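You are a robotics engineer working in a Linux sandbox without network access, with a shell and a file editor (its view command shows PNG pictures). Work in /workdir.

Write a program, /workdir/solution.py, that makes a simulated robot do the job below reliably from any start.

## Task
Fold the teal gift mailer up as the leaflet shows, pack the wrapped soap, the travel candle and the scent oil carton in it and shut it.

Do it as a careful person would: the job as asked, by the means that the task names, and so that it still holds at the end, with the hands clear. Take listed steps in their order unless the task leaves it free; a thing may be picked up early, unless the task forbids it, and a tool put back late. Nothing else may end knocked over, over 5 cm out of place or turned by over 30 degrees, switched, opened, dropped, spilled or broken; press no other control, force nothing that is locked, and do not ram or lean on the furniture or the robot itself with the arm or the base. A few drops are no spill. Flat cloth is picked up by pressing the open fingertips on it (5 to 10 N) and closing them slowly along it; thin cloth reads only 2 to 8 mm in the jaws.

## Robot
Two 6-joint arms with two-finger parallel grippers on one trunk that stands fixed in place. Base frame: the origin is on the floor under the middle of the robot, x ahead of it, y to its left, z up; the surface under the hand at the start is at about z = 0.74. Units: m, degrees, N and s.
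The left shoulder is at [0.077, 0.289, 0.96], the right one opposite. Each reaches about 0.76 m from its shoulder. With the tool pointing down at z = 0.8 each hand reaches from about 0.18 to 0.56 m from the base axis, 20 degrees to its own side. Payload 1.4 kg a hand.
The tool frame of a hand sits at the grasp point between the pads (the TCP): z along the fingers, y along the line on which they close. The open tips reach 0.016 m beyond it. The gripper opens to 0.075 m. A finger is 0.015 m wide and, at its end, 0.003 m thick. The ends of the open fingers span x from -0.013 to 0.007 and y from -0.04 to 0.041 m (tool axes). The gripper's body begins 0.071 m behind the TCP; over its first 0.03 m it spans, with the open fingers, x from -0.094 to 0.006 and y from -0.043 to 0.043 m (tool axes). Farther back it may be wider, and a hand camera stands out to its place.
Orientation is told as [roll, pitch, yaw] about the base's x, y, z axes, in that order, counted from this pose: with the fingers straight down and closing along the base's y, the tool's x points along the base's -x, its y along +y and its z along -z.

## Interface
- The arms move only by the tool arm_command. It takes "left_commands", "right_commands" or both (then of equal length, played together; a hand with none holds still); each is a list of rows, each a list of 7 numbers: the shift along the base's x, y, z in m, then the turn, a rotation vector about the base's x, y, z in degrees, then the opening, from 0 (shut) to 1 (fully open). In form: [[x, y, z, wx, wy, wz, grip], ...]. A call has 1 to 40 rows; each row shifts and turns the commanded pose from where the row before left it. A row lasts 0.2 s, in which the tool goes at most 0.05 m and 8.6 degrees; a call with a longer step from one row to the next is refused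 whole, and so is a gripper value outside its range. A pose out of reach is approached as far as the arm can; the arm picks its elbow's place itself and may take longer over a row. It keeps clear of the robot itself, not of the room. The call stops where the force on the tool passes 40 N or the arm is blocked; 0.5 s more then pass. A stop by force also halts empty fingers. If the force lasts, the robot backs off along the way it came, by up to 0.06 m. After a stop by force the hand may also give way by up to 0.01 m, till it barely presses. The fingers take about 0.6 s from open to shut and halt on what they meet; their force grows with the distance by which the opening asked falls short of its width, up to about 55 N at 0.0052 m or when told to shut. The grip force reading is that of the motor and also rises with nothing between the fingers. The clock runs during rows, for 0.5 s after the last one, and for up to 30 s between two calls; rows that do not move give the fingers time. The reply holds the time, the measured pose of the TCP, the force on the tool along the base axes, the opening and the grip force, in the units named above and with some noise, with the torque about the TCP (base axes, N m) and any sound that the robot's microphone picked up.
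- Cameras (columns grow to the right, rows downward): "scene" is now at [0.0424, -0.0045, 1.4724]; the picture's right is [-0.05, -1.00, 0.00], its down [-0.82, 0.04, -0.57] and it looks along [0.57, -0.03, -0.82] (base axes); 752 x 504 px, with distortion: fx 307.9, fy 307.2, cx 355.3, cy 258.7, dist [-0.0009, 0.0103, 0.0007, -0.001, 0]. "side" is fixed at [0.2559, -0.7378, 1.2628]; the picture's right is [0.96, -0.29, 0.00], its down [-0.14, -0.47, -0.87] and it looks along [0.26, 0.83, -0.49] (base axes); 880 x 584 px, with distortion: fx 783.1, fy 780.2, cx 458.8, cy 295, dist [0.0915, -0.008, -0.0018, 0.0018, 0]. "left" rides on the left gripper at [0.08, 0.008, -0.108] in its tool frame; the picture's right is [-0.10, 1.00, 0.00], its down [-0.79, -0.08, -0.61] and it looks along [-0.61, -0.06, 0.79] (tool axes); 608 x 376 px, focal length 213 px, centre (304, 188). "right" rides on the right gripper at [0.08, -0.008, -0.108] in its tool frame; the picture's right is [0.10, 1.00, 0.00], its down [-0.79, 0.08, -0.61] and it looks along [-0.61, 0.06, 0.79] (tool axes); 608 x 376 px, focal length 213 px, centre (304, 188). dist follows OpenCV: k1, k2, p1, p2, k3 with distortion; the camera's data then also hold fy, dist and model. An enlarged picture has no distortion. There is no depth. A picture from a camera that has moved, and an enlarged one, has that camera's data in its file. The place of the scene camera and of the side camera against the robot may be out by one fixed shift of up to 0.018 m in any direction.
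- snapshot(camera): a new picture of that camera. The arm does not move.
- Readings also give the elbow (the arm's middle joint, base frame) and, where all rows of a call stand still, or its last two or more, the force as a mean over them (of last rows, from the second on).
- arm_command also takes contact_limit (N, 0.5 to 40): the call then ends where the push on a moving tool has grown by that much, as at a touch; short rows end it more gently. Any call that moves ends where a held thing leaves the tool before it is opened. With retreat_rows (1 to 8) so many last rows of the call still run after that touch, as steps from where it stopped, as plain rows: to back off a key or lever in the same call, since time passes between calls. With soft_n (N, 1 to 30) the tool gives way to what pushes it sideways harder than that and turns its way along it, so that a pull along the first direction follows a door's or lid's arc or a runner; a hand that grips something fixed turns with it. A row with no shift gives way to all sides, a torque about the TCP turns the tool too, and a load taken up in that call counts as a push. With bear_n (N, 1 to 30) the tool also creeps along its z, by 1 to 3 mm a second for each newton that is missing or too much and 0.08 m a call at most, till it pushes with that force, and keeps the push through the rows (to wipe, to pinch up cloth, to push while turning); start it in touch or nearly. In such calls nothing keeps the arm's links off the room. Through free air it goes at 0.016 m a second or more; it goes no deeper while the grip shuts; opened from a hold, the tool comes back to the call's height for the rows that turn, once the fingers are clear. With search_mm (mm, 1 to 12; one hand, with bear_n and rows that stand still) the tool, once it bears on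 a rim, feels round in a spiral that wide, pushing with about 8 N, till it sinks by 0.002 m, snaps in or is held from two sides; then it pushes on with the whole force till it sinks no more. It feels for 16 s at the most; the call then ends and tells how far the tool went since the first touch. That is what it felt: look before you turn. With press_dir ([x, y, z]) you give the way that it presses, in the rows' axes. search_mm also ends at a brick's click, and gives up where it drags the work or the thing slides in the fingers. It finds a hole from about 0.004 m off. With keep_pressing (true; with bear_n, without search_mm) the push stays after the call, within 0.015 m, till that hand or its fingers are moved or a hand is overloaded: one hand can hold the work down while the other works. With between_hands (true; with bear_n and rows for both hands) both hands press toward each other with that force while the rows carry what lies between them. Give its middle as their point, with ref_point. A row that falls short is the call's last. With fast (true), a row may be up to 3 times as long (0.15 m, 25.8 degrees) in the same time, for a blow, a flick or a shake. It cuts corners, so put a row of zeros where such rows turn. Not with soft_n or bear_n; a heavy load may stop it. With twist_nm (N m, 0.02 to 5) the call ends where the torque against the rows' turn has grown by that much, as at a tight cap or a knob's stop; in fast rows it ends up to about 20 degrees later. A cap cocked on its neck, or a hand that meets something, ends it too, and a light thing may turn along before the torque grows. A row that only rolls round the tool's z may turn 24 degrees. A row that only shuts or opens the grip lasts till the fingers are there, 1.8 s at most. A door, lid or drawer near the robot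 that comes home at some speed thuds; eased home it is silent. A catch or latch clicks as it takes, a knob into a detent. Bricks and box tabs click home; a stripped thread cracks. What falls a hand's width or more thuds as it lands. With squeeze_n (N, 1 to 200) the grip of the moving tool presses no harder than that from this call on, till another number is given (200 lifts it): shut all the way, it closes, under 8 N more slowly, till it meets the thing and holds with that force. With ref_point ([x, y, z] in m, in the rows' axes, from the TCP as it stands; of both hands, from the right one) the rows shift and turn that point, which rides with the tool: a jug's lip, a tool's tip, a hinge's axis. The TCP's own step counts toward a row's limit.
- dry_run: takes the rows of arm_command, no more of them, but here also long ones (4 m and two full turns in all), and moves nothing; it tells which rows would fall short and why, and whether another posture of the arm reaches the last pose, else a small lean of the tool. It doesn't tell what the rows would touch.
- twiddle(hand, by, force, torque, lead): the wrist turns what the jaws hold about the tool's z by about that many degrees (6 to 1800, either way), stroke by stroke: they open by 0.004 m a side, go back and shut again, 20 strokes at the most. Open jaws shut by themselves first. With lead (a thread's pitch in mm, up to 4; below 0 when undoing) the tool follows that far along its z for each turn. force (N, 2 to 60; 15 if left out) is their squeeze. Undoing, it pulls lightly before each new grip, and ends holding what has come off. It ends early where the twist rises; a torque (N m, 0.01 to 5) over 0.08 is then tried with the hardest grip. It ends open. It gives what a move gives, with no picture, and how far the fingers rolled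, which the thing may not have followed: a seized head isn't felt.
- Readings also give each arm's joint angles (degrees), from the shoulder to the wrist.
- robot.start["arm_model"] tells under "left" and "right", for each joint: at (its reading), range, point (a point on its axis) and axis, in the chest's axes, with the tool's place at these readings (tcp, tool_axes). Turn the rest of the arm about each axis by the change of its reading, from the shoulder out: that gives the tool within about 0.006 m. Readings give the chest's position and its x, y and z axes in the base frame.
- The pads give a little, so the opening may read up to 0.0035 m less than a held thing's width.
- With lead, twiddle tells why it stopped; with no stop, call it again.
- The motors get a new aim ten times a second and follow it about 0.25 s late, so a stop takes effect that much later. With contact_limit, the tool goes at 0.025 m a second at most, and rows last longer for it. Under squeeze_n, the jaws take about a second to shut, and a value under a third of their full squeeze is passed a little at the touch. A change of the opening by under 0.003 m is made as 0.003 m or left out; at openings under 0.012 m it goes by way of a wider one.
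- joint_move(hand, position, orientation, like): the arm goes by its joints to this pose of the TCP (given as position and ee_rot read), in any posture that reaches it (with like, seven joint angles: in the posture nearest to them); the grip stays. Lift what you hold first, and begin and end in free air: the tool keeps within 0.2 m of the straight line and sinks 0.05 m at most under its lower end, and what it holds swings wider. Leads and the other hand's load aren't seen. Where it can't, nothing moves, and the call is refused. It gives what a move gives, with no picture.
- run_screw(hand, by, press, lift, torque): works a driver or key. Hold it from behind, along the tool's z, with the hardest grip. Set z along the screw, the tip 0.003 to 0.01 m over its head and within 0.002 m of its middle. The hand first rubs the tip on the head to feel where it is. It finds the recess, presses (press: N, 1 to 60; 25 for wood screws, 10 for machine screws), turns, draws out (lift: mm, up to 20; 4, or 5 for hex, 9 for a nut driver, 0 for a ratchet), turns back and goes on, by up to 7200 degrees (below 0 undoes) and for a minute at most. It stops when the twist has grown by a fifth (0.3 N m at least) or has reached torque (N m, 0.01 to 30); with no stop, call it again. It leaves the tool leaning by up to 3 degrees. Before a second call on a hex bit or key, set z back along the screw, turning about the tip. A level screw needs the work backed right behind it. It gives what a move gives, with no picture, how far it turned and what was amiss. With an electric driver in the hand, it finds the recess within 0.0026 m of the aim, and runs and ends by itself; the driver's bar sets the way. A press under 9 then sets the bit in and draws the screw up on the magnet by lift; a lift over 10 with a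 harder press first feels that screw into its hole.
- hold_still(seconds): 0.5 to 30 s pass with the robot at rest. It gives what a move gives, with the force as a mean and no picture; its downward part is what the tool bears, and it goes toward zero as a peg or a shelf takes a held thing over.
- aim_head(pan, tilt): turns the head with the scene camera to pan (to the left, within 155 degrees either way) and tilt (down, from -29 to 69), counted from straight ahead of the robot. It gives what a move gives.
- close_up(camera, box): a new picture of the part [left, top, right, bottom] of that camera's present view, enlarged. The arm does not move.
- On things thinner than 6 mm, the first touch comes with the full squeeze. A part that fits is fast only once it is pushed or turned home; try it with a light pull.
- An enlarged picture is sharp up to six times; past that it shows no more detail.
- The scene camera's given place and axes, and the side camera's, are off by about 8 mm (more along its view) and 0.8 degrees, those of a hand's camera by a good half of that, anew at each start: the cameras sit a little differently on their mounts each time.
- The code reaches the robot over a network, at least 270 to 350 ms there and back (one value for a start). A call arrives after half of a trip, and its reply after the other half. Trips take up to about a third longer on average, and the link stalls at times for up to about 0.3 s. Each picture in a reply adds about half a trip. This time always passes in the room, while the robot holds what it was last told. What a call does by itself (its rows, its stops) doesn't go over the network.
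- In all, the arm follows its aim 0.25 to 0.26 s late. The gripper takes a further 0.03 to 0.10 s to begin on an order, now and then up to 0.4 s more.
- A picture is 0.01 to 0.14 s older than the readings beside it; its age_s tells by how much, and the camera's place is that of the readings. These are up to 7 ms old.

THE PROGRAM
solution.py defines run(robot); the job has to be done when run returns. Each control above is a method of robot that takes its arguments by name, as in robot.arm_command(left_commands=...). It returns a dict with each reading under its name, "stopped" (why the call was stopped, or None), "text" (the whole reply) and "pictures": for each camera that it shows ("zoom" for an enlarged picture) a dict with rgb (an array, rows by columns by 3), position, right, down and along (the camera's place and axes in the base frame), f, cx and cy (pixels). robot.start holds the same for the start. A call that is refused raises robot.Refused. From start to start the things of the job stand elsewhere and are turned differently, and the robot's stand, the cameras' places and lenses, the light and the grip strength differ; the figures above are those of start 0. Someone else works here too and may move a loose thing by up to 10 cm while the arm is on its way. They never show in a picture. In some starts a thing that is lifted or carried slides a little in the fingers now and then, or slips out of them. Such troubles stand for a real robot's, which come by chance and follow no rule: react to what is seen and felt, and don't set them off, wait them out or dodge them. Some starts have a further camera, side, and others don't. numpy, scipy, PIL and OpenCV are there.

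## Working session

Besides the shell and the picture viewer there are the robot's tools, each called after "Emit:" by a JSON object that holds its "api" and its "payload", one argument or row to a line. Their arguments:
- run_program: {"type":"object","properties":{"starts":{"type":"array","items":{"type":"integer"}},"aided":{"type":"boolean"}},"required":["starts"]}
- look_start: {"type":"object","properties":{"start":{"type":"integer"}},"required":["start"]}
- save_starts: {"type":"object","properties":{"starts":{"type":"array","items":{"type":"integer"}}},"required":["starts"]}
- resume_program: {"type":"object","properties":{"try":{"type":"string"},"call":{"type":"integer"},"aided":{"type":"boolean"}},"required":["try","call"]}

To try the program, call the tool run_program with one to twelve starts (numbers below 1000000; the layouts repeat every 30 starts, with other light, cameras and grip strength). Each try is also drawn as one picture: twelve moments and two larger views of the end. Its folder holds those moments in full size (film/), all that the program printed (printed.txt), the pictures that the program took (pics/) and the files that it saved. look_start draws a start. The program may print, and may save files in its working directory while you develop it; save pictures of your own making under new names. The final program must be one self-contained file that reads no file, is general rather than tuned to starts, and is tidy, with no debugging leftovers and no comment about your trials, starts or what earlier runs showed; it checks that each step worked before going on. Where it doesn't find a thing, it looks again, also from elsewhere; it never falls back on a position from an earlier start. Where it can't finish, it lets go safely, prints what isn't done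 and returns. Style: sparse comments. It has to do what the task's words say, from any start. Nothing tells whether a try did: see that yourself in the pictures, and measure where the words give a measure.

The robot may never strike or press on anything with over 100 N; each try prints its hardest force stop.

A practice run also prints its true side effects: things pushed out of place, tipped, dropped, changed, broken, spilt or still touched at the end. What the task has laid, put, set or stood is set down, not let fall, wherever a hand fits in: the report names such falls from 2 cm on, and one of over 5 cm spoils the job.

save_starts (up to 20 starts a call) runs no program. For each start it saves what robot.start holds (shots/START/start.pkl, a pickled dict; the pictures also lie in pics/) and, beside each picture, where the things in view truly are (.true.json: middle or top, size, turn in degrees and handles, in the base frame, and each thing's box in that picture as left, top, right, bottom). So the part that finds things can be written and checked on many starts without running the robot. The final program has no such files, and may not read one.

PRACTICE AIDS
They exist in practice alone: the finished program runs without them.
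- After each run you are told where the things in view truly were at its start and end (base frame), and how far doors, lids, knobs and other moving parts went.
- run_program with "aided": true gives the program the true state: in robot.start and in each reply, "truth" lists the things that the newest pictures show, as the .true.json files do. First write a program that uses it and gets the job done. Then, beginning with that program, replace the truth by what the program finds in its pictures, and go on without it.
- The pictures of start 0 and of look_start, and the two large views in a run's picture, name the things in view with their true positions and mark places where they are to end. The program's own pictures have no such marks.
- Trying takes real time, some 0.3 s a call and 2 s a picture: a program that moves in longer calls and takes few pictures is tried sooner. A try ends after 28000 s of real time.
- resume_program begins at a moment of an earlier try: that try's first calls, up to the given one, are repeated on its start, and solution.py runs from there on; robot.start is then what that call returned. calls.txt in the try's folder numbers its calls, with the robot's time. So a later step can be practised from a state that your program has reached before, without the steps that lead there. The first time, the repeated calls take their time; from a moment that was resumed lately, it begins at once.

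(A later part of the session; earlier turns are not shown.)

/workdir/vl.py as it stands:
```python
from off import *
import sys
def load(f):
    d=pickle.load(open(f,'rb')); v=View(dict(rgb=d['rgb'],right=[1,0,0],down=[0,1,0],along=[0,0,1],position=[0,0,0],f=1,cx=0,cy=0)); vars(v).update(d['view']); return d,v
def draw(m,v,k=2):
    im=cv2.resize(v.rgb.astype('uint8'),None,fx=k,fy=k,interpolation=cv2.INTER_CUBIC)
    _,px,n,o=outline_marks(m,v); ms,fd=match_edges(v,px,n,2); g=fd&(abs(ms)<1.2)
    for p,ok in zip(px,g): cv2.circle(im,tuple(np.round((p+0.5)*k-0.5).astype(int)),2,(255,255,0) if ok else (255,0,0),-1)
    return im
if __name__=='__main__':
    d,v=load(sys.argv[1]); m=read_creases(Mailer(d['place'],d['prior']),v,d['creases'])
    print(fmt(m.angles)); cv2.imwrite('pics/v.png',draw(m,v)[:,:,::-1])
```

Emit:
{"api": "run_program", "payload": {
  "starts": [31,32,34,35,36,37,38,43,45,47],
  "aided": true
}}

```text
start 31: the program ran to its end; ended at 22 s after 12 calls; force stops 0; side effects: none; picture: runs/059_start31/film.png
truly, at the start (base frame, m): teal gift mailer middle [0.485, 0.069, 0.741], turned -86.0 degrees; wrapped soap middle [0.397, -0.226, 0.759], turned -85.0 degrees; teal gift mailer inside top [0.489, 0.069, 0.743], turned -86.0 degrees; travel candle middle [0.487, -0.227, 0.761], turned -88.0 degrees; scent oil carton middle [0.572, -0.217, 0.761], turned -93.0 degrees; teal gift mailer front wall middle [0.404, 0.062, 0.741], turned to 0.0 degrees (shut 90.0, open 0.0); teal gift mailer left front ear middle [0.396, 0.176, 0.741], turned to -0.0 degrees (shut 90.0, open 0.0); teal gift mailer right front ear middle [0.414, -0.051, 0.741], turned to -0.0 degrees (shut 90.0, open 0.0); teal gift mailer left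 outer wall middle [0.475, 0.189, 0.741], turned to -0.0 degrees (shut 90.0, open 0.0); teal gift mailer left wall top middle [0.473, 0.22, 0.741], turned to 0.0 degrees (shut 90.0, open 0.0); teal gift mailer left inner wall middle [0.471, 0.25, 0.741], turned to 0.0 degrees (shut 90.0, open 0.0); teal gift mailer right outer wall middle [0.494, -0.052, 0.741], turned to -0.0 degrees (shut 90.0, open 0.0); teal gift mailer back wall middle [0.566, 0.075, 0.741], turned to -0.0 degrees (shut 90.0, open 0.0); teal gift mailer right wall top middle [0.496, -0.083, 0.741], turned to 0.0 degrees (shut 90.0, open 0.0); teal gift mailer left back ear middle [0.556, 0.188, 0.741], turned to 0.0 degrees (shut 90.0, open 0.0); teal gift mailer right inner wall middle [0.499, -0.113, 0.741], turned to 0.0 degrees (shut 90.0, open 0.0)
truly, at the end (base frame, m): teal gift mailer middle [0.485, 0.069, 0.741], turned -86.0 degrees; wrapped soap middle [0.397, -0.226, 0.759], turned -85.0 degrees; teal gift mailer inside top [0.489, 0.069, 0.743], turned -86.0 degrees; travel candle middle [0.487, -0.227, 0.761], turned -88.0 degrees; scent oil carton middle [0.572, -0.217, 0.761], turned -93.0 degrees; gift goods board middle [0.487, -0.223, 0.744], turned -88.0 degrees; teal gift mailer right inner wall middle [0.499, -0.113, 0.741], turned to 0.0 degrees (shut 90.0, open 0.0); teal gift mailer right wall top middle [0.496, -0.083, 0.741], turned to 0.0 degrees (shut 90.0, open 0.0); teal gift mailer right back ear middle [0.573, -0.038, 0.741], turned to 0.0 degrees (shut 90.0, open 0.0); teal gift mailer right outer wall middle [0.494, -0.052, 0.741], turned to -0.0 degrees (shut 90.0, open 0.0); teal gift mailer right lid wing middle [0.654, -0.021, 0.741], turned to 0.0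 degrees (shut 90.0, open 0.0); teal gift mailer right front ear middle [0.414, -0.051, 0.741], turned to -0.0 degrees (shut 90.0, open 0.0); teal gift mailer back wall middle [0.566, 0.075, 0.741], turned to -0.0 degrees (shut 90.0, open 0.0); teal gift mailer lid middle [0.646, 0.081, 0.741], turned to -0.0 degrees (shut 90.0, open 0.0); teal gift mailer front wall middle [0.404, 0.062, 0.741], turned to 0.0 degrees (shut 90.0, open 0.0); teal gift mailer tuck flap middle [0.722, 0.087, 0.741], turned to -0.0 degrees (shut 90.0, open 0.0)
truly, parts that move: teal gift mailer front wall turns from 90 (shut) to 0 (open) degrees: 0 at the start, 0 to 0 on the way, 0 at the end; teal gift mailer left front ear turns from 90 (shut) to 0 (open) degrees: -0 at the start, -0 to -0 on the way, -0 at the end; teal gift mailer right front ear turns from 90 (shut) to 0 (open) degrees: -0 at the start, -0 to -0 on the way, -0 at the end; teal gift mailer left outer wall turns from 90 (shut) to 0 (open) degrees: -0 at the start, -0 to -0 on the way, -0 at the end; teal gift mailer left wall top turns from 90 (shut) to 0 (open) degrees: 0 at the start, 0 to 0 on the way, 0 at the end; teal gift mailer left inner wall turns from 90 (shut) to 0 (open) degrees: 0 at the start, 0 to 0 on the way, 0 at the end; teal gift mailer right outer wall turns from 90 (shut) to 0 (open) degrees: -0 at the start, -0 to -0 on the way, -0 at the end; teal gift mailer back wall turns from 90 (shut) to 0 (open) degrees: -0 at the start, -0 to -0 on the way, -0 at the end
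[490.4  77.    5. ] [5.4 8.  1. ]
travel candle [ 492.4 -219.   749. ] -87.03940026164594 50.22824172875338
wrapped soap [ 402.4 -218.   749. ] -84.03940026164594 6.3811858490121525
scent oil carton [ 577.4 -209.   749. ] -92.03940026164594 11.109251837767939

start 32: the program ran to its end; ended at 15 s after 10 calls; force stops 0; side effects: none; picture: runs/059_start32/film.png
truly, at the start (base frame, m): teal gift mailer middle [0.455, 0.201, 0.741], turned -97.0 degrees; wrapped soap middle [0.475, -0.156, 0.759], turned -35.0 degrees; teal gift mailer inside top [0.459, 0.2, 0.743], turned -97.0 degrees; travel candle middle [0.534, -0.087, 0.761], turned -38.0 degrees; scent oil carton middle [0.581, -0.016, 0.761], turned -43.0 degrees; teal gift mailer right front ear middle [0.361, 0.098, 0.741], turned to -0.0 degrees (shut 90.0, open 0.0); teal gift mailer front wall middle [0.375, 0.211, 0.741], turned to 0.0 degrees (shut 90.0, open 0.0); teal gift mailer right outer wall middle [0.439, 0.081, 0.741], turned to -0.0 degrees (shut 90.0, open 0.0); teal gift mailer right wall top middle [0.435, 0.05, 0.741], turned to 0.0 degrees (shut 90.0, open 0.0); teal gift mailer right inner wall middle [0.431, 0.02, 0.741], turned to 0.0 degrees (shut 90.0, open 0.0); teal gift mailer left front ear middle [0.39, 0.324, 0.741], turned to -0.0 degrees (shut 90.0, open 0.0); teal gift mailer right back ear middle [0.52, 0.078, 0.741], turned to 0.0 degrees (shut 90.0, open 0.0); teal gift mailer left outer wall middle [0.471, 0.321, 0.741], turned to -0.0 degrees (shut 90.0, open 0.0); teal gift mailer back wall middle [0.536, 0.19, 0.741], turned to -0.0 degrees (shut 90.0, open 0.0); teal gift mailer left wall top middle [0.475, 0.351, 0.741], turned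 to 0.0 degrees (shut 90.0, open 0.0); teal gift mailer left inner wall middle [0.479, 0.381, 0.741], turned to 0.0 degrees (shut 90.0, open 0.0)
truly, at the end (base frame, m): teal gift mailer middle [0.455, 0.201, 0.741], turned -97.0 degrees; wrapped soap middle [0.475, -0.156, 0.759], turned -35.0 degrees; teal gift mailer inside top [0.459, 0.2, 0.743], turned -97.0 degrees; travel candle middle [0.534, -0.087, 0.761], turned -38.0 degrees; scent oil carton middle [0.581, -0.016, 0.761], turned -43.0 degrees; gift goods board middle [0.531, -0.085, 0.744], turned -38.0 degrees; teal gift mailer right inner wall middle [0.431, 0.02, 0.741], turned to 0.0 degrees (shut 90.0, open 0.0); teal gift mailer right wall top middle [0.435, 0.05, 0.741], turned to 0.0 degrees (shut 90.0, open 0.0); teal gift mailer right outer wall middle [0.439, 0.081, 0.741], turned to -0.0 degrees (shut 90.0, open 0.0); teal gift mailer right back ear middle [0.52, 0.078, 0.741], turned to 0.0 degrees (shut 90.0, open 0.0); teal gift mailer right lid wing middle [0.603, 0.078, 0.741], turned to 0.0 degrees (shut 90.0, open 0.0); teal gift mailer left front ear middle [0.39, 0.324, 0.741], turned to -0.0 degrees (shut 90.0, open 0.0); teal gift mailer right front ear middle [0.361, 0.098, 0.741], turned to -0.0 degrees (shut 90.0, open 0.0); teal gift mailer left inner wall middle [0.479, 0.381, 0.741], turned to 0.0 degrees (shut 90.0, open 0.0); teal gift mailer left wall top middle [0.475, 0.351, 0.741], turned to 0.0 degrees (shut 90.0, open 0.0); teal gift mailer left outer wall middle [0.471, 0.321, 0.741], turned to -0.0 degrees (shut 90.0, open 0.0)
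truly, parts that move: teal gift mailer right front ear turns from 90 (shut) to 0 (open) degrees: -0 at the start, -0 to -0 on the way, -0 at the end; teal gift mailer front wall turns from 90 (shut) to 0 (open) degrees: 0 at the start, 0 to 0 on the way, 0 at the end; teal gift mailer right outer wall turns from 90 (shut) to 0 (open) degrees: -0 at the start, -0 to -0 on the way, -0 at the end; teal gift mailer right wall top turns from 90 (shut) to 0 (open) degrees: 0 at the start, 0 to 0 on the way, 0 at the end; teal gift mailer right inner wall turns from 90 (shut) to 0 (open) degrees: 0 at the start, 0 to 0 on the way, 0 at the end; teal gift mailer left front ear turns from 90 (shut) to 0 (open) degrees: -0 at the start, -0 to -0 on the way, -0 at the end; teal gift mailer right back ear turns from 90 (shut) to 0 (open) degrees: 0 at the start, 0 to 0 on the way, 0 at the end; teal gift mailer left outer wall turns from 90 (shut) to 0 (open) degrees: -0 at the start, -0 to -0 on the way, -0 at the end
[457.7 205.7  -8.1] [ 2.7  4.7 -1.1]
travel candle [536.7 -82.3 749. ] -39.13845385171048 65.62292543813915
wrapped soap [ 477.7 -151.3  749. ] -36.13845385171048 53.83050476144149
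   posture (np.float64(-44.13845385171048), 36, 9) -2.3
scent oil carton [583.7 -11.3 749. ] -44.13845385171048 -2.260351668708852

start 34: the program ran to its end; ended at 16 s after 12 calls; force stops 0; side effects: none; picture: runs/059_start34/film.png
truly, at the start (base frame, m): teal gift mailer middle [0.416, 0.211, 0.741], turned -66.0 degrees; wrapped soap middle [0.48, -0.061, 0.759], turned -161.0 degrees; teal gift mailer inside top [0.42, 0.212, 0.743], turned -66.0 degrees; travel candle middle [0.502, -0.149, 0.761], turned -164.0 degrees; scent oil carton middle [0.533, -0.228, 0.761], turned -169.0 degrees; teal gift mailer front wall middle [0.342, 0.177, 0.741], turned to 0.0 degrees (shut 90.0, open 0.0); teal gift mailer left front ear middle [0.296, 0.281, 0.741], turned to -0.0 degrees (shut 90.0, open 0.0); teal gift mailer right front ear middle [0.39, 0.074, 0.741], turned to -0.0 degrees (shut 90.0, open 0.0); teal gift mailer left outer wall middle [0.366, 0.321, 0.741], turned to -0.0 degrees (shut 90.0, open 0.0); teal gift mailer left wall top middle [0.354, 0.349, 0.741], turned to 0.0 degrees (shut 90.0, open 0.0); teal gift mailer right outer wall middle [0.466, 0.1, 0.741], turned to -0.0 degrees (shut 90.0, open 0.0); teal gift mailer left inner wall middle [0.341, 0.376, 0.741], turned to 0.0 degrees (shut 90.0, open 0.0); teal gift mailer back wall middle [0.491, 0.244, 0.741], turned to -0.0 degrees (shut 90.0, open 0.0); teal gift mailer right wall top middle [0.479, 0.072, 0.741], turned to 0.0 degrees (shut 90.0, open 0.0); teal gift mailer left back ear middle [0.442, 0.347, 0.741], turned to 0.0 degrees (shut 90.0, open 0.0); teal gift mailer right inner wall middle [0.491, 0.045, 0.741], turned to 0.0 degrees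 (shut 90.0, open 0.0)
truly, at the end (base frame, m): teal gift mailer middle [0.416, 0.211, 0.741], turned -66.0 degrees; wrapped soap middle [0.48, -0.061, 0.759], turned -161.0 degrees; teal gift mailer inside top [0.42, 0.212, 0.743], turned -66.0 degrees; travel candle middle [0.502, -0.149, 0.761], turned -164.0 degrees; scent oil carton middle [0.533, -0.228, 0.761], turned -169.0 degrees; gift goods board middle [0.506, -0.148, 0.744], turned -164.0 degrees; teal gift mailer left inner wall middle [0.341, 0.376, 0.741], turned to 0.0 degrees (shut 90.0, open 0.0); teal gift mailer left wall top middle [0.354, 0.349, 0.741], turned to 0.0 degrees (shut 90.0, open 0.0); teal gift mailer left outer wall middle [0.366, 0.321, 0.741], turned to -0.0 degrees (shut 90.0, open 0.0); teal gift mailer left front ear middle [0.296, 0.281, 0.741], turned to -0.0 degrees (shut 90.0, open 0.0); teal gift mailer left back ear middle [0.442, 0.347, 0.741], turned to 0.0 degrees (shut 90.0, open 0.0); teal gift mailer right inner wall middle [0.491, 0.045, 0.741], turned to 0.0 degrees (shut 90.0, open 0.0); teal gift mailer right wall top middle [0.479, 0.072, 0.741], turned to 0.0 degrees (shut 90.0, open 0.0); teal gift mailer left lid wing middle [0.522, 0.37, 0.741], turned to 0.0 degrees (shut 90.0, open 0.0); teal gift mailer front wall middle [0.342, 0.177, 0.741], turned to 0.0 degrees (shut 90.0, open 0.0); teal gift mailer right front ear middle [0.39, 0.074, 0.741], turned to -0.0 degrees (shut 90.0, open 0.0)
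truly, parts that move: teal gift mailer front wall turns from 90 (shut) to 0 (open) degrees: 0 at the start, 0 to 0 on the way, 0 at the end; teal gift mailer left front ear turns from 90 (shut) to 0 (open) degrees: -0 at the start, -0 to -0 on the way, -0 at the end; teal gift mailer right front ear turns from 90 (shut) to 0 (open) degrees: -0 at the start, -0 to -0 on the way, -0 at the end; teal gift mailer left outer wall turns from 90 (shut) to 0 (open) degrees: -0 at the start, -0 to -0 on the way, -0 at the end; teal gift mailer left wall top turns from 90 (shut) to 0 (open) degrees: 0 at the start, 0 to 0 on the way, 0 at the end; teal gift mailer right outer wall turns from 90 (shut) to 0 (open) degrees: -0 at the start, -0 to -0 on the way, -0 at the end; teal gift mailer left inner wall turns from 90 (shut) to 0 (open) degrees: 0 at the start, 0 to 0 on the way, 0 at the end; teal gift mailer back wall turns from 90 (shut) to 0 (open) degrees: -0 at the start, -0 to -0 on the way, -0 at the end
[411.9 197.5  24.7] [ -4.1 -13.5   0.7]
travel candle [ 497.9 -162.5  749. ] -163.33415372714194 55.522214396507316
wrapped soap [475.9 -74.5 749. ] -160.33415372714194 67.03394883064651
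scent oil carton [ 528.9 -241.5  749. ] -168.33415372714194 66.56491982294101

start 35: the program ran to its end; ended at 17 s after 12 calls; force stops 0; side effects: none; picture: runs/059_start35/film.png
truly, at the start (base frame, m): teal gift mailer middle [0.387, 0.163, 0.741], turned -53.0 degrees; wrapped soap middle [0.411, -0.265, 0.759], turned -11.0 degrees; teal gift mailer inside top [0.39, 0.166, 0.743], turned -53.0 degrees; travel candle middle [0.437, -0.179, 0.761], turned -14.0 degrees; scent oil carton middle [0.451, -0.095, 0.761], turned -19.0 degrees; gift goods board middle [0.433, -0.178, 0.744], turned -14.0 degrees; teal gift mailer front wall middle [0.322, 0.115, 0.741], turned to 0.0 degrees (shut 90.0, open 0.0); teal gift mailer left front ear middle [0.255, 0.206, 0.741], turned to -0.0 degrees (shut 90.0, open 0.0); teal gift mailer right front ear middle [0.391, 0.024, 0.741], turned to -0.0 degrees (shut 90.0, open 0.0); teal gift mailer left outer wall middle [0.315, 0.26, 0.741], turned to -0.0 degrees (shut 90.0, open 0.0); teal gift mailer right outer wall middle [0.46, 0.066, 0.741], turned to -0.0 degrees (shut 90.0, open 0.0); teal gift mailer left wall top middle [0.296, 0.285, 0.741], turned to 0.0 degrees (shut 90.0, open 0.0); teal gift mailer right wall top middle [0.478, 0.042, 0.741], turned to 0.0 degrees (shut 90.0, open 0.0); teal gift mailer right inner wall middle [0.496, 0.018, 0.741], turned to 0.0 degrees (shut 90.0, open 0.0); teal gift mailer left inner wall middle [0.278, 0.309, 0.741], turned to 0.0 degrees (shut 90.0, open 0.0); teal gift mailer back wall middle [0.453, 0.212, 0.741], turned to -0.0 degrees (shut 90.0, open 0.0)
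truly, at the end (base frame, m): teal gift mailer middle [0.387, 0.163, 0.741], turned -53.0 degrees; wrapped soap middle [0.411, -0.265, 0.759], turned -11.0 degrees; teal gift mailer inside top [0.39, 0.166, 0.743], turned -53.0 degrees; travel candle middle [0.437, -0.179, 0.761], turned -14.0 degrees; scent oil carton middle [0.451, -0.095, 0.761], turned -19.0 degrees; gift goods board middle [0.433, -0.178, 0.744], turned -14.0 degrees; teal gift mailer right inner wall middle [0.496, 0.018, 0.741], turned to 0.0 degrees (shut 90.0, open 0.0); teal gift mailer right front ear middle [0.391, 0.024, 0.741], turned to -0.0 degrees (shut 90.0, open 0.0); teal gift mailer right wall top middle [0.478, 0.042, 0.741], turned to 0.0 degrees (shut 90.0, open 0.0); teal gift mailer right outer wall middle [0.46, 0.066, 0.741], turned to -0.0 degrees (shut 90.0, open 0.0); teal gift mailer right back ear middle [0.519, 0.121, 0.741], turned to 0.0 degrees (shut 90.0, open 0.0); teal gift mailer left inner wall middle [0.278, 0.309, 0.741], turned to 0.0 degrees (shut 90.0, open 0.0); teal gift mailer front wall middle [0.322, 0.115, 0.741], turned to 0.0 degrees (shut 90.0, open 0.0); teal gift mailer left wall top middle [0.296, 0.285, 0.741], turned to 0.0 degrees (shut 90.0, open 0.0); teal gift mailer left back ear middle [0.383, 0.302, 0.741], turned to 0.0 degrees (shut 90.0, open 0.0); teal gift mailer left outer wall middle [0.315, 0.26, 0.741], turned to -0.0 degrees (shut 90.0, open 0.0)
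truly, parts that move: teal gift mailer front wall turns from 90 (shut) to 0 (open) degrees: 0 at the start, 0 to 0 on the way, 0 at the end; teal gift mailer left front ear turns from 90 (shut) to 0 (open) degrees: -0 at the start, -0 to -0 on the way, -0 at the end; teal gift mailer right front ear turns from 90 (shut) to 0 (open) degrees: -0 at the start, -0 to -0 on the way, -0 at the end; teal gift mailer left outer wall turns from 90 (shut) to 0 (open) degrees: -0 at the start, -0 to -0 on the way, -0 at the end; teal gift mailer right outer wall turns from 90 (shut) to 0 (open) degrees: -0 at the start, -0 to -0 on the way, -0 at the end; teal gift mailer left wall top turns from 90 (shut) to 0 (open) degrees: 0 at the start, 0 to 0 on the way, 0 at the end; teal gift mailer right wall top turns from 90 (shut) to 0 (open) degrees: 0 at the start, 0 to 0 on the way, 0 at the end; teal gift mailer right inner wall turns from 90 (shut) to 0 (open) degrees: 0 at the start, 0 to 0 on the way, 0 at the end
[398.4 164.3  36.1] [11.4  1.3 -0.9]
travel candle [ 448.4 -177.7  749. ] -14.868885700708795 41.56490548453929
wrapped soap [ 422.4 -263.7  749. ] -11.868885700708795 38.15116244009959
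scent oil carton [462.4 -93.7 749. ] -19.868885700708795 59.11428319164469

start 36: the program ran to its end; ended at 17 s after 12 calls; force stops 0; side effects: none; picture: runs/059_start36/film.png
truly, at the start (base frame, m): teal gift mailer middle [0.384, 0.332, 0.741], turned -63.0 degrees; wrapped soap middle [0.345, -0.182, 0.759], turned -21.0 degrees; teal gift mailer inside top [0.387, 0.334, 0.743], turned -63.0 degrees; travel candle middle [0.384, -0.101, 0.761], turned -24.0 degrees; scent oil carton middle [0.412, -0.02, 0.761], turned -29.0 degrees; teal gift mailer right front ear middle [0.363, 0.194, 0.741], turned to -0.0 degrees (shut 90.0, open 0.0); teal gift mailer front wall middle [0.311, 0.295, 0.741], turned to 0.0 degrees (shut 90.0, open 0.0); teal gift mailer right outer wall middle [0.438, 0.224, 0.741], turned to -0.0 degrees (shut 90.0, open 0.0); teal gift mailer right wall top middle [0.452, 0.196, 0.741], turned to 0.0 degrees (shut 90.0, open 0.0); teal gift mailer right inner wall middle [0.466, 0.169, 0.741], turned to 0.0 degrees (shut 90.0, open 0.0); teal gift mailer left front ear middle [0.261, 0.397, 0.741], turned to -0.0 degrees (shut 90.0, open 0.0); teal gift mailer right back ear middle [0.506, 0.267, 0.741], turned to 0.0 degrees (shut 90.0, open 0.0); teal gift mailer back wall middle [0.456, 0.369, 0.741], turned to -0.0 degrees (shut 90.0, open 0.0); teal gift mailer left outer wall middle [0.329, 0.44, 0.741], turned to -0.0 degrees (shut 90.0, open 0.0); teal gift mailer left wall top middle [0.315, 0.467, 0.741], turned to 0.0 degrees (shut 90.0, open 0.0); teal gift mailer left back ear middle [0.404, 0.469, 0.741], turned to 0.0 degrees (shut 90.0, open 0.0)
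truly, at the end (base frame, m): teal gift mailer middle [0.384, 0.332, 0.741], turned -63.0 degrees; wrapped soap middle [0.345, -0.182, 0.759], turned -21.0 degrees; teal gift mailer inside top [0.387, 0.334, 0.743], turned -63.0 degrees; travel candle middle [0.384, -0.101, 0.761], turned -24.0 degrees; scent oil carton middle [0.412, -0.02, 0.761], turned -29.0 degrees; gift goods board middle [0.381, -0.099, 0.744], turned -24.0 degrees; teal gift mailer left inner wall middle [0.301, 0.494, 0.741], turned to 0.0 degrees (shut 90.0, open 0.0); teal gift mailer left wall top middle [0.315, 0.467, 0.741], turned to 0.0 degrees (shut 90.0, open 0.0); teal gift mailer left front ear middle [0.261, 0.397, 0.741], turned to -0.0 degrees (shut 90.0, open 0.0); teal gift mailer left outer wall middle [0.329, 0.44, 0.741], turned to -0.0 degrees (shut 90.0, open 0.0); teal gift mailer right inner wall middle [0.466, 0.169, 0.741], turned to 0.0 degrees (shut 90.0, open 0.0); teal gift mailer left back ear middle [0.404, 0.469, 0.741], turned to 0.0 degrees (shut 90.0, open 0.0); teal gift mailer right wall top middle [0.452, 0.196, 0.741], turned to 0.0 degrees (shut 90.0, open 0.0); teal gift mailer right front ear middle [0.363, 0.194, 0.741], turned to -0.0 degrees (shut 90.0, open 0.0); teal gift mailer front wall middle [0.311, 0.295, 0.741], turned to 0.0 degrees (shut 90.0, open 0.0); teal gift mailer right outer wall middle [0.438, 0.224, 0.741], turned to -0.0 degrees (shut 90.0, open 0.0)
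truly, parts that move: teal gift mailer right front ear turns from 90 (shut) to 0 (open) degrees: -0 at the start, -0 to -0 on the way, -0 at the end; teal gift mailer front wall turns from 90 (shut) to 0 (open) degrees: 0 at the start, 0 to 0 on the way, 0 at the end; teal gift mailer right outer wall turns from 90 (shut) to 0 (open) degrees: -0 at the start, -0 to -0 on the way, -0 at the end; teal gift mailer right wall top turns from 90 (shut) to 0 (open) degrees: 0 at the start, 0 to 0 on the way, 0 at the end; teal gift mailer right inner wall turns from 90 (shut) to 0 (open) degrees: 0 at the start, 0 to 0 on the way, 0 at the end; teal gift mailer left front ear turns from 90 (shut) to 0 (open) degrees: -0 at the start, -0 to -0 on the way, -0 at the end; teal gift mailer right back ear turns from 90 (shut) to 0 (open) degrees: 0 at the start, 0 to 0 on the way, 0 at the end; teal gift mailer back wall turns from 90 (shut) to 0 (open) degrees: -0 at the start, -0 to -0 on the way, -0 at the end
[390.5 320.   28. ] [  6.5 -12.    1. ]
travel candle [ 390.5 -113.   749. ] -23.04388389091942 34.610669867665194
wrapped soap [ 351.5 -194.   749. ] -20.04388389091942 16.181042600936763
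scent oil carton [418.5 -32.  749. ] -28.04388389091942 45.89819715673372

start 37: the program ran to its end; ended at 18 s after 12 calls; force stops 0; side effects: none; picture: runs/059_start37/film.png
truly, at the start (base frame, m): teal gift mailer middle [0.413, 0.17, 0.741], turned -123.0 degrees; wrapped soap middle [0.554, -0.14, 0.759], turned 137.0 degrees; teal gift mailer inside top [0.417, 0.168, 0.743], turned -123.0 degrees; travel candle middle [0.486, -0.199, 0.761], turned 134.0 degrees; scent oil carton middle [0.43, -0.263, 0.761], turned 129.0 degrees; teal gift mailer front wall middle [0.345, 0.214, 0.741], turned to 0.0 degrees (shut 90.0, open 0.0); teal gift mailer right front ear middle [0.284, 0.118, 0.741], turned to -0.0 degrees (shut 90.0, open 0.0); teal gift mailer right outer wall middle [0.348, 0.068, 0.741], turned to -0.0 degrees (shut 90.0, open 0.0); teal gift mailer back wall middle [0.482, 0.125, 0.741], turned to -0.0 degrees (shut 90.0, open 0.0); teal gift mailer left front ear middle [0.407, 0.309, 0.741], turned to -0.0 degrees (shut 90.0, open 0.0); teal gift mailer left outer wall middle [0.479, 0.271, 0.741], turned to -0.0 degrees (shut 90.0, open 0.0); teal gift mailer right wall top middle [0.331, 0.042, 0.741], turned to 0.0 degrees (shut 90.0, open 0.0); teal gift mailer right back ear middle [0.419, 0.031, 0.741], turned to 0.0 degrees (shut 90.0, open 0.0); teal gift mailer left wall top middle [0.496, 0.297, 0.741], turned to 0.0 degrees (shut 90.0, open 0.0); teal gift mailer left back ear middle [0.542, 0.222, 0.741], turned to 0.0 degrees (shut 90.0, open 0.0); teal gift mailer right inner wall middle [0.315, 0.017, 0.741], turned to 0.0 degrees (shut 90.0, open 0.0)
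truly, at the end (base frame, m): teal gift mailer middle [0.413, 0.17, 0.741], turned -123.0 degrees; wrapped soap middle [0.554, -0.14, 0.759], turned 137.0 degrees; teal gift mailer inside top [0.417, 0.168, 0.743], turned -123.0 degrees; travel candle middle [0.486, -0.199, 0.761], turned 134.0 degrees; scent oil carton middle [0.43, -0.263, 0.761], turned 129.0 degrees; gift goods board middle [0.489, -0.202, 0.744], turned 134.0 degrees; teal gift mailer right lid wing middle [0.494, -0.004, 0.741], turned to 0.0 degrees (shut 90.0, open 0.0); teal gift mailer left front ear middle [0.407, 0.309, 0.741], turned to -0.0 degrees (shut 90.0, open 0.0); teal gift mailer right back ear middle [0.419, 0.031, 0.741], turned to 0.0 degrees (shut 90.0, open 0.0); teal gift mailer right inner wall middle [0.315, 0.017, 0.741], turned to 0.0 degrees (shut 90.0, open 0.0); teal gift mailer right wall top middle [0.331, 0.042, 0.741], turned to 0.0 degrees (shut 90.0, open 0.0); teal gift mailer front wall middle [0.345, 0.214, 0.741], turned to 0.0 degrees (shut 90.0, open 0.0); teal gift mailer right outer wall middle [0.348, 0.068, 0.741], turned to -0.0 degrees (shut 90.0, open 0.0); teal gift mailer left wall top middle [0.496, 0.297, 0.741], turned to 0.0 degrees (shut 90.0, open 0.0); teal gift mailer left inner wall middle [0.512, 0.323, 0.741], turned to 0.0 degrees (shut 90.0, open 0.0); teal gift mailer tuck flap middle [0.613, 0.041, 0.741], turned to -0.0 degrees (shut 90.0, open 0.0)
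truly, parts that move: teal gift mailer front wall turns from 90 (shut) to 0 (open) degrees: 0 at the start, 0 to 0 on the way, 0 at the end; teal gift mailer right front ear turns from 90 (shut) to 0 (open) degrees: -0 at the start, -0 to -0 on the way, -0 at the end; teal gift mailer right outer wall turns from 90 (shut) to 0 (open) degrees: -0 at the start, -0 to -0 on the way, -0 at the end; teal gift mailer back wall turns from 90 (shut) to 0 (open) degrees: -0 at the start, -0 to -0 on the way, -0 at the end; teal gift mailer left front ear turns from 90 (shut) to 0 (open) degrees: -0 at the start, -0 to -0 on the way, -0 at the end; teal gift mailer left outer wall turns from 90 (shut) to 0 (open) degrees: -0 at the start, -0 to -0 on the way, -0 at the end; teal gift mailer right wall top turns from 90 (shut) to 0 (open) degrees: 0 at the start, 0 to 0 on the way, 0 at the end; teal gift mailer right back ear turns from 90 (shut) to 0 (open) degrees: 0 at the start, 0 to 0 on the way, 0 at the end
[421.6 169.1 -33.2] [ 8.6 -0.9 -0.2]
travel candle [ 494.6 -199.9  749. ] 133.7582743292114 51.85149903325715
wrapped soap [ 562.6 -140.9  749. ] 136.7582743292114 30.85233064116032
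scent oil carton [ 438.6 -263.9  749. ] 128.7582743292114 54.622127882675045

start 38: the program ran to its end; ended at 16 s after 10 calls; force stops 0; side effects: none; picture: runs/059_start38/film.png
truly, at the start (base frame, m): teal gift mailer middle [0.454, 0.151, 0.741], turned -71.0 degrees; wrapped soap middle [0.524, -0.142, 0.759], turned -63.0 degrees; teal gift mailer inside top [0.458, 0.152, 0.743], turned -71.0 degrees; travel candle middle [0.607, -0.108, 0.761], turned -66.0 degrees; scent oil carton middle [0.682, -0.067, 0.761], turned -71.0 degrees; teal gift mailer front wall middle [0.377, 0.124, 0.741], turned to 0.0 degrees (shut 90.0, open 0.0); teal gift mailer left front ear middle [0.34, 0.231, 0.741], turned to -0.0 degrees (shut 90.0, open 0.0); teal gift mailer right front ear middle [0.416, 0.017, 0.741], turned to -0.0 degrees (shut 90.0, open 0.0); teal gift mailer left outer wall middle [0.414, 0.265, 0.741], turned to -0.0 degrees (shut 90.0, open 0.0); teal gift mailer left wall top middle [0.403, 0.294, 0.741], turned to 0.0 degrees (shut 90.0, open 0.0); teal gift mailer left inner wall middle [0.393, 0.323, 0.741], turned to 0.0 degrees (shut 90.0, open 0.0); teal gift mailer right inner wall middle [0.515, -0.021, 0.741], turned to 0.0 degrees (shut 90.0, open 0.0); teal gift mailer right wall top middle [0.505, 0.008, 0.741], turned to 0.0 degrees (shut 90.0, open 0.0); teal gift mailer right outer wall middle [0.494, 0.037, 0.741], turned to -0.0 degrees (shut 90.0, open 0.0); teal gift mailer back wall middle [0.531, 0.178, 0.741], turned to -0.0 degrees (shut 90.0, open 0.0); teal gift mailer left back ear middle [0.492, 0.285, 0.741], turned to 0.0 degrees (shut 90.0, open 0.0)
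truly, at the end (base frame, m): teal gift mailer middle [0.454, 0.151, 0.741], turned -71.0 degrees; wrapped soap middle [0.524, -0.142, 0.759], turned -63.0 degrees; teal gift mailer inside top [0.458, 0.152, 0.743], turned -71.0 degrees; travel candle middle [0.607, -0.108, 0.761], turned -66.0 degrees; scent oil carton middle [0.682, -0.067, 0.761], turned -71.0 degrees; gift goods board middle [0.606, -0.104, 0.744], turned -66.0 degrees; teal gift mailer right inner wall middle [0.515, -0.021, 0.741], turned to 0.0 degrees (shut 90.0, open 0.0); teal gift mailer right wall top middle [0.505, 0.008, 0.741], turned to 0.0 degrees (shut 90.0, open 0.0); teal gift mailer right outer wall middle [0.494, 0.037, 0.741], turned to -0.0 degrees (shut 90.0, open 0.0); teal gift mailer right front ear middle [0.416, 0.017, 0.741], turned to -0.0 degrees (shut 90.0, open 0.0); teal gift mailer right back ear middle [0.567, 0.071, 0.741], turned to 0.0 degrees (shut 90.0, open 0.0); teal gift mailer left inner wall middle [0.393, 0.323, 0.741], turned to 0.0 degrees (shut 90.0, open 0.0); teal gift mailer right lid wing middle [0.641, 0.109, 0.741], turned to 0.0 degrees (shut 90.0, open 0.0); teal gift mailer left wall top middle [0.403, 0.294, 0.741], turned to 0.0 degrees (shut 90.0, open 0.0); teal gift mailer front wall middle [0.377, 0.124, 0.741], turned to 0.0 degrees (shut 90.0, open 0.0); teal gift mailer left front ear middle [0.34, 0.231, 0.741], turned to -0.0 degrees (shut 90.0, open 0.0)
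truly, parts that move: teal gift mailer front wall turns from 90 (shut) to 0 (open) degrees: 0 at the start, 0 to 0 on the way, 0 at the end; teal gift mailer left front ear turns from 90 (shut) to 0 (open) degrees: -0 at the start, -0 to -0 on the way, -0 at the end; teal gift mailer right front ear turns from 90 (shut) to 0 (open) degrees: -0 at the start, -0 to -0 on the way, -0 at the end; teal gift mailer left outer wall turns from 90 (shut) to 0 (open) degrees: -0 at the start, -0 to -0 on the way, -0 at the end; teal gift mailer left wall top turns from 90 (shut) to 0 (open) degrees: 0 at the start, 0 to 0 on the way, 0 at the end; teal gift mailer left inner wall turns from 90 (shut) to 0 (open) degrees: 0 at the start, 0 to 0 on the way, 0 at the end; teal gift mailer right inner wall turns from 90 (shut) to 0 (open) degrees: 0 at the start, 0 to 0 on the way, 0 at the end; teal gift mailer right wall top turns from 90 (shut) to 0 (open) degrees: 0 at the start, 0 to 0 on the way, 0 at the end
[450.7 142.7  19.7] [-3.3 -8.3  0.7]
travel candle [ 603.7 -116.3  749. ] -65.30963146412702 47.12233449285489
wrapped soap [ 520.7 -150.3  749. ] -62.30963146412702 25.155916312223173
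   posture (np.float64(109.69036853587298), 31, -9) -22.2
scent oil carton [678.7 -75.3 749. ] -70.30963146412702 -22.189703903977165

start 43: the program ran to its end; ended at 17 s after 10 calls; force stops 0; side effects: none; picture: runs/059_start43/film.png
truly, at the start (base frame, m): teal gift mailer middle [0.455, 0.121, 0.741], turned -61.0 degrees; wrapped soap middle [0.646, -0.224, 0.759], turned 114.0 degrees; teal gift mailer inside top [0.459, 0.123, 0.743], turned -61.0 degrees; travel candle middle [0.56, -0.252, 0.761], turned 111.0 degrees; scent oil carton middle [0.483, -0.288, 0.761], turned 106.0 degrees; teal gift mailer front wall middle [0.384, 0.082, 0.741], turned to 0.0 degrees (shut 90.0, open 0.0); teal gift mailer left front ear middle [0.33, 0.182, 0.741], turned to -0.0 degrees (shut 90.0, open 0.0); gift goods board middle [0.562, -0.256, 0.744], turned 111.0 degrees; teal gift mailer right front ear middle [0.44, -0.017, 0.741], turned to -0.0 degrees (shut 90.0, open 0.0); teal gift mailer left outer wall middle [0.397, 0.227, 0.741], turned to -0.0 degrees (shut 90.0, open 0.0); teal gift mailer left wall top middle [0.382, 0.254, 0.741], turned to 0.0 degrees (shut 90.0, open 0.0); teal gift mailer left inner wall middle [0.367, 0.281, 0.741], turned to 0.0 degrees (shut 90.0, open 0.0); teal gift mailer right outer wall middle [0.514, 0.015, 0.741], turned to -0.0 degrees (shut 90.0, open 0.0); teal gift mailer right inner wall middle [0.544, -0.038, 0.741], turned to 0.0 degrees (shut 90.0, open 0.0); teal gift mailer right wall top middle [0.529, -0.012, 0.741], turned to 0.0 degrees (shut 90.0, open 0.0); teal gift mailer back wall middle [0.527, 0.161, 0.741], turned to -0.0 degrees (shut 90.0, open 0.0)
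truly, at the end (base frame, m): teal gift mailer middle [0.455, 0.121, 0.741], turned -61.0 degrees; wrapped soap middle [0.646, -0.224, 0.759], turned 114.0 degrees; teal gift mailer inside top [0.459, 0.123, 0.743], turned -61.0 degrees; travel candle middle [0.56, -0.252, 0.761], turned 111.0 degrees; scent oil carton middle [0.483, -0.288, 0.761], turned 106.0 degrees; gift goods board middle [0.562, -0.256, 0.744], turned 111.0 degrees; teal gift mailer right inner wall middle [0.544, -0.038, 0.741], turned to 0.0 degrees (shut 90.0, open 0.0); teal gift mailer right wall top middle [0.529, -0.012, 0.741], turned to 0.0 degrees (shut 90.0, open 0.0); teal gift mailer right front ear middle [0.44, -0.017, 0.741], turned to -0.0 degrees (shut 90.0, open 0.0); teal gift mailer left inner wall middle [0.367, 0.281, 0.741], turned to 0.0 degrees (shut 90.0, open 0.0); teal gift mailer left wall top middle [0.382, 0.254, 0.741], turned to 0.0 degrees (shut 90.0, open 0.0); teal gift mailer right outer wall middle [0.514, 0.015, 0.741], turned to -0.0 degrees (shut 90.0, open 0.0); teal gift mailer left outer wall middle [0.397, 0.227, 0.741], turned to -0.0 degrees (shut 90.0, open 0.0); teal gift mailer left front ear middle [0.33, 0.182, 0.741], turned to -0.0 degrees (shut 90.0, open 0.0); teal gift mailer left back ear middle [0.471, 0.259, 0.741], turned to 0.0 degrees (shut 90.0, open 0.0); teal gift mailer right back ear middle [0.581, 0.061, 0.741], turned to 0.0 degrees (shut 90.0, open 0.0)
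truly, parts that move: teal gift mailer front wall turns from 90 (shut) to 0 (open) degrees: 0 at the start, 0 to 0 on the way, 0 at the end; teal gift mailer left front ear turns from 90 (shut) to 0 (open) degrees: -0 at the start, -0 to -0 on the way, -0 at the end; teal gift mailer right front ear turns from 90 (shut) to 0 (open) degrees: -0 at the start, -0 to -0 on the way, -0 at the end; teal gift mailer left outer wall turns from 90 (shut) to 0 (open) degrees: -0 at the start, -0 to -0 on the way, -0 at the end; teal gift mailer left wall top turns from 90 (shut) to 0 (open) degrees: 0 at the start, 0 to 0 on the way, 0 at the end; teal gift mailer left inner wall turns from 90 (shut) to 0 (open) degrees: 0 at the start, 0 to 0 on the way, 0 at the end; teal gift mailer right outer wall turns from 90 (shut) to 0 (open) degrees: -0 at the start, -0 to -0 on the way, -0 at the end; teal gift mailer right inner wall turns from 90 (shut) to 0 (open) degrees: 0 at the start, 0 to 0 on the way, 0 at the end
[478.1 119.1  28.3] [23.1 -1.9 -0.7]
travel candle [ 583.1 -253.9  749. ] 110.30398935921737 65.2714697394013
   posture (np.float64(-66.69601064078262), 36, 9) -6.0
wrapped soap [ 669.1 -225.9  749. ] 113.30398935921737 -5.9777904106216635
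scent oil carton [ 506.1 -289.9  749. ] 105.30398935921737 33.29767543174079

start 45: the program ran to its end; ended at 16 s after 10 calls; force stops 0; side effects: none; picture: runs/059_start45/film.png
truly, at the start (base frame, m): teal gift mailer middle [0.451, 0.075, 0.741], turned -51.0 degrees; wrapped soap middle [0.499, -0.248, 0.759], turned -85.0 degrees; teal gift mailer inside top [0.454, 0.078, 0.743], turned -51.0 degrees; travel candle middle [0.589, -0.248, 0.761], turned -88.0 degrees; scent oil carton middle [0.673, -0.238, 0.761], turned -93.0 degrees; teal gift mailer left front ear middle [0.317, 0.113, 0.741], turned to -0.0 degrees (shut 90.0, open 0.0); teal gift mailer left outer wall middle [0.374, 0.169, 0.741], turned to -0.0 degrees (shut 90.0, open 0.0); teal gift mailer front wall middle [0.388, 0.024, 0.741], turned to 0.0 degrees (shut 90.0, open 0.0); teal gift mailer left wall top middle [0.355, 0.193, 0.741], turned to 0.0 degrees (shut 90.0, open 0.0); teal gift mailer left inner wall middle [0.336, 0.216, 0.741], turned to 0.0 degrees (shut 90.0, open 0.0); teal gift mailer left back ear middle [0.441, 0.214, 0.741], turned to 0.0 degrees (shut 90.0, open 0.0); teal gift mailer back wall middle [0.514, 0.127, 0.741], turned to -0.0 degrees (shut 90.0, open 0.0); teal gift mailer right front ear middle [0.461, -0.063, 0.741], turned to -0.0 degrees (shut 90.0, open 0.0); teal gift mailer right outer wall middle [0.527, -0.018, 0.741], turned to -0.0 degrees (shut 90.0, open 0.0); teal gift mailer left lid wing middle [0.512, 0.257, 0.741], turned to 0.0 degrees (shut 90.0, open 0.0); teal gift mailer right wall top middle [0.547, -0.042, 0.741], turned to 0.0 degrees (shut 90.0, open 0.0)
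truly, at the end (base frame, m): teal gift mailer middle [0.451, 0.075, 0.741], turned -51.0 degrees; wrapped soap middle [0.499, -0.248, 0.759], turned -85.0 degrees; teal gift mailer inside top [0.454, 0.078, 0.743], turned -51.0 degrees; travel candle middle [0.589, -0.248, 0.761], turned -88.0 degrees; scent oil carton middle [0.673, -0.238, 0.761], turned -93.0 degrees; gift goods board middle [0.588, -0.244, 0.744], turned -88.0 degrees; teal gift mailer right front ear middle [0.461, -0.063, 0.741], turned to -0.0 degrees (shut 90.0, open 0.0); teal gift mailer right inner wall middle [0.566, -0.066, 0.741], turned to 0.0 degrees (shut 90.0, open 0.0); teal gift mailer right wall top middle [0.547, -0.042, 0.741], turned to 0.0 degrees (shut 90.0, open 0.0); teal gift mailer right outer wall middle [0.527, -0.018, 0.741], turned to -0.0 degrees (shut 90.0, open 0.0); teal gift mailer right back ear middle [0.585, 0.038, 0.741], turned to 0.0 degrees (shut 90.0, open 0.0); teal gift mailer front wall middle [0.388, 0.024, 0.741], turned to 0.0 degrees (shut 90.0, open 0.0); teal gift mailer left inner wall middle [0.336, 0.216, 0.741], turned to 0.0 degrees (shut 90.0, open 0.0); teal gift mailer left wall top middle [0.355, 0.193, 0.741], turned to 0.0 degrees (shut 90.0, open 0.0); teal gift mailer left back ear middle [0.441, 0.214, 0.741], turned to 0.0 degrees (shut 90.0, open 0.0); teal gift mailer left outer wall middle [0.374, 0.169, 0.741], turned to -0.0 degrees (shut 90.0, open 0.0)
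truly, parts that move: teal gift mailer left front ear turns from 90 (shut) to 0 (open) degrees: -0 at the start, -0 to -0 on the way, -0 at the end; teal gift mailer left outer wall turns from 90 (shut) to 0 (open) degrees: -0 at the start, -0 to -0 on the way, -0 at the end; teal gift mailer front wall turns from 90 (shut) to 0 (open) degrees: 0 at the start, 0 to 0 on the way, 0 at the end; teal gift mailer left wall top turns from 90 (shut) to 0 (open) degrees: 0 at the start, 0 to 0 on the way, 0 at the end; teal gift mailer left inner wall turns from 90 (shut) to 0 (open) degrees: 0 at the start, 0 to 0 on the way, 0 at the end; teal gift mailer left back ear turns from 90 (shut) to 0 (open) degrees: 0 at the start, 0 to 0 on the way, 0 at the end; teal gift mailer back wall turns from 90 (shut) to 0 (open) degrees: -0 at the start, -0 to -0 on the way, -0 at the end; teal gift mailer right front ear turns from 90 (shut) to 0 (open) degrees: -0 at the start, -0 to -0 on the way, -0 at the end
[455.1  78.5  37.8] [ 4.1  3.5 -1.2]
travel candle [ 593.1 -244.5  749. ] -89.21897785163694 61.48181624796169
wrapped soap [ 503.1 -244.5  749. ] -86.21897785163694 13.297474150673738
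   posture (np.float64(85.78102214836306), 36, -9) -9.8
scent oil carton [ 677.1 -234.5  749. ] -94.21897785163694 -9.808182554576325

start 47: the program ran to its end; ended at 15 s after 10 calls; force stops 0; side effects: none; picture: runs/059_start47/film.png
truly, at the start (base frame, m): teal gift mailer middle [0.478, 0.293, 0.741], turned -77.0 degrees; wrapped soap middle [0.421, -0.127, 0.759], turned -79.0 degrees; teal gift mailer inside top [0.482, 0.294, 0.743], turned -77.0 degrees; travel candle middle [0.51, -0.118, 0.761], turned -82.0 degrees; scent oil carton middle [0.594, -0.1, 0.761], turned -87.0 degrees; teal gift mailer right front ear middle [0.427, 0.164, 0.741], turned to -0.0 degrees (shut 90.0, open 0.0); teal gift mailer front wall middle [0.399, 0.274, 0.741], turned to 0.0 degrees (shut 90.0, open 0.0); teal gift mailer right outer wall middle [0.507, 0.175, 0.741], turned to -0.0 degrees (shut 90.0, open 0.0); teal gift mailer right wall top middle [0.514, 0.145, 0.741], turned to 0.0 degrees (shut 90.0, open 0.0); teal gift mailer left front ear middle [0.374, 0.385, 0.741], turned to -0.0 degrees (shut 90.0, open 0.0); teal gift mailer right inner wall middle [0.521, 0.116, 0.741], turned to 0.0 degrees (shut 90.0, open 0.0); teal gift mailer left outer wall middle [0.45, 0.411, 0.741], turned to -0.0 degrees (shut 90.0, open 0.0); teal gift mailer right back ear middle [0.583, 0.201, 0.741], turned to 0.0 degrees (shut 90.0, open 0.0); teal gift mailer back wall middle [0.558, 0.312, 0.741], turned to -0.0 degrees (shut 90.0, open 0.0); teal gift mailer left wall top middle [0.443, 0.441, 0.741], turned to 0.0 degrees (shut 90.0, open 0.0); teal gift mailer left inner wall middle [0.436, 0.47, 0.741], turned to 0.0 degrees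 (shut 90.0, open 0.0)
truly, at the end (base frame, m): teal gift mailer middle [0.478, 0.293, 0.741], turned -77.0 degrees; wrapped soap middle [0.421, -0.127, 0.759], turned -79.0 degrees; teal gift mailer inside top [0.482, 0.294, 0.743], turned -77.0 degrees; travel candle middle [0.51, -0.118, 0.761], turned -82.0 degrees; scent oil carton middle [0.594, -0.1, 0.761], turned -87.0 degrees; gift goods board middle [0.51, -0.114, 0.744], turned -82.0 degrees; teal gift mailer left front ear middle [0.374, 0.385, 0.741], turned to -0.0 degrees (shut 90.0, open 0.0); teal gift mailer right inner wall middle [0.521, 0.116, 0.741], turned to 0.0 degrees (shut 90.0, open 0.0); teal gift mailer left inner wall middle [0.436, 0.47, 0.741], turned to 0.0 degrees (shut 90.0, open 0.0); teal gift mailer left wall top middle [0.443, 0.441, 0.741], turned to 0.0 degrees (shut 90.0, open 0.0); teal gift mailer left outer wall middle [0.45, 0.411, 0.741], turned to -0.0 degrees (shut 90.0, open 0.0); teal gift mailer right wall top middle [0.514, 0.145, 0.741], turned to 0.0 degrees (shut 90.0, open 0.0); teal gift mailer right front ear middle [0.427, 0.164, 0.741], turned to -0.0 degrees (shut 90.0, open 0.0); teal gift mailer front wall middle [0.399, 0.274, 0.741], turned to 0.0 degrees (shut 90.0, open 0.0); teal gift mailer right outer wall middle [0.507, 0.175, 0.741], turned to -0.0 degrees (shut 90.0, open 0.0); teal gift mailer left back ear middle [0.53, 0.422, 0.741], turned to 0.0 degrees (shut 90.0, open 0.0)
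truly, parts that move: teal gift mailer right front ear turns from 90 (shut) to 0 (open) degrees: -0 at the start, -0 to -0 on the way, -0 at the end; teal gift mailer front wall turns from 90 (shut) to 0 (open) degrees: 0 at the start, 0 to 0 on the way, 0 at the end; teal gift mailer right outer wall turns from 90 (shut) to 0 (open) degrees: -0 at the start, -0 to -0 on the way, -0 at the end; teal gift mailer right wall top turns from 90 (shut) to 0 (open) degrees: 0 at the start, 0 to 0 on the way, 0 at the end; teal gift mailer left front ear turns from 90 (shut) to 0 (open) degrees: -0 at the start, -0 to -0 on the way, -0 at the end; teal gift mailer right inner wall turns from 90 (shut) to 0 (open) degrees: 0 at the start, 0 to 0 on the way, 0 at the end; teal gift mailer left outer wall turns from 90 (shut) to 0 (open) degrees: -0 at the start, -0 to -0 on the way, -0 at the end; teal gift mailer right back ear turns from 90 (shut) to 0 (open) degrees: 0 at the start, 0 to 0 on the way, 0 at the end
[497.  312.1  13.2] [19.  19.1  0.2]
travel candle [529.  -98.9 749. ] -81.79945259424166 70.12007467693576
wrapped soap [ 440.  -107.9  749. ] -78.79945259424166 34.80871848742744
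   posture (np.float64(93.20054740575834), 36, -9) -0.9
scent oil carton [613.  -80.9 749. ] -86.79945259424166 -0.921438572553602
```

```bash
cd /workdir && python3 - <<'E'
from vl import *
import glob
ims=[];hs=[]
for f in sorted(glob.glob('runs/059_*/goods.pkl')):
    d,v=load(f); ims.append(cv2.resize(v.rgb.astype('uint8'),(376,250),interpolation=cv2.INTER_AREA))
    d,v=load(sorted(glob.glob(f[:-9]+'hand*'))[0]); h=v.rgb.shape[0]; hs.append(cv2.resize(v.rgb[:int(h*.6),v.rgb.shape[1]//4:-v.rgb.shape[1]//4].astype('uint8'),(376,250),interpolation=cv2.INTER_AREA))
cv2.imwrite('pics/v.png',np.vstack([np.hstack(x[i:i+5]) for i in (0,5) for x in (ims,hs)])[:,:,::-1])
E
```

```text
(no output)
```

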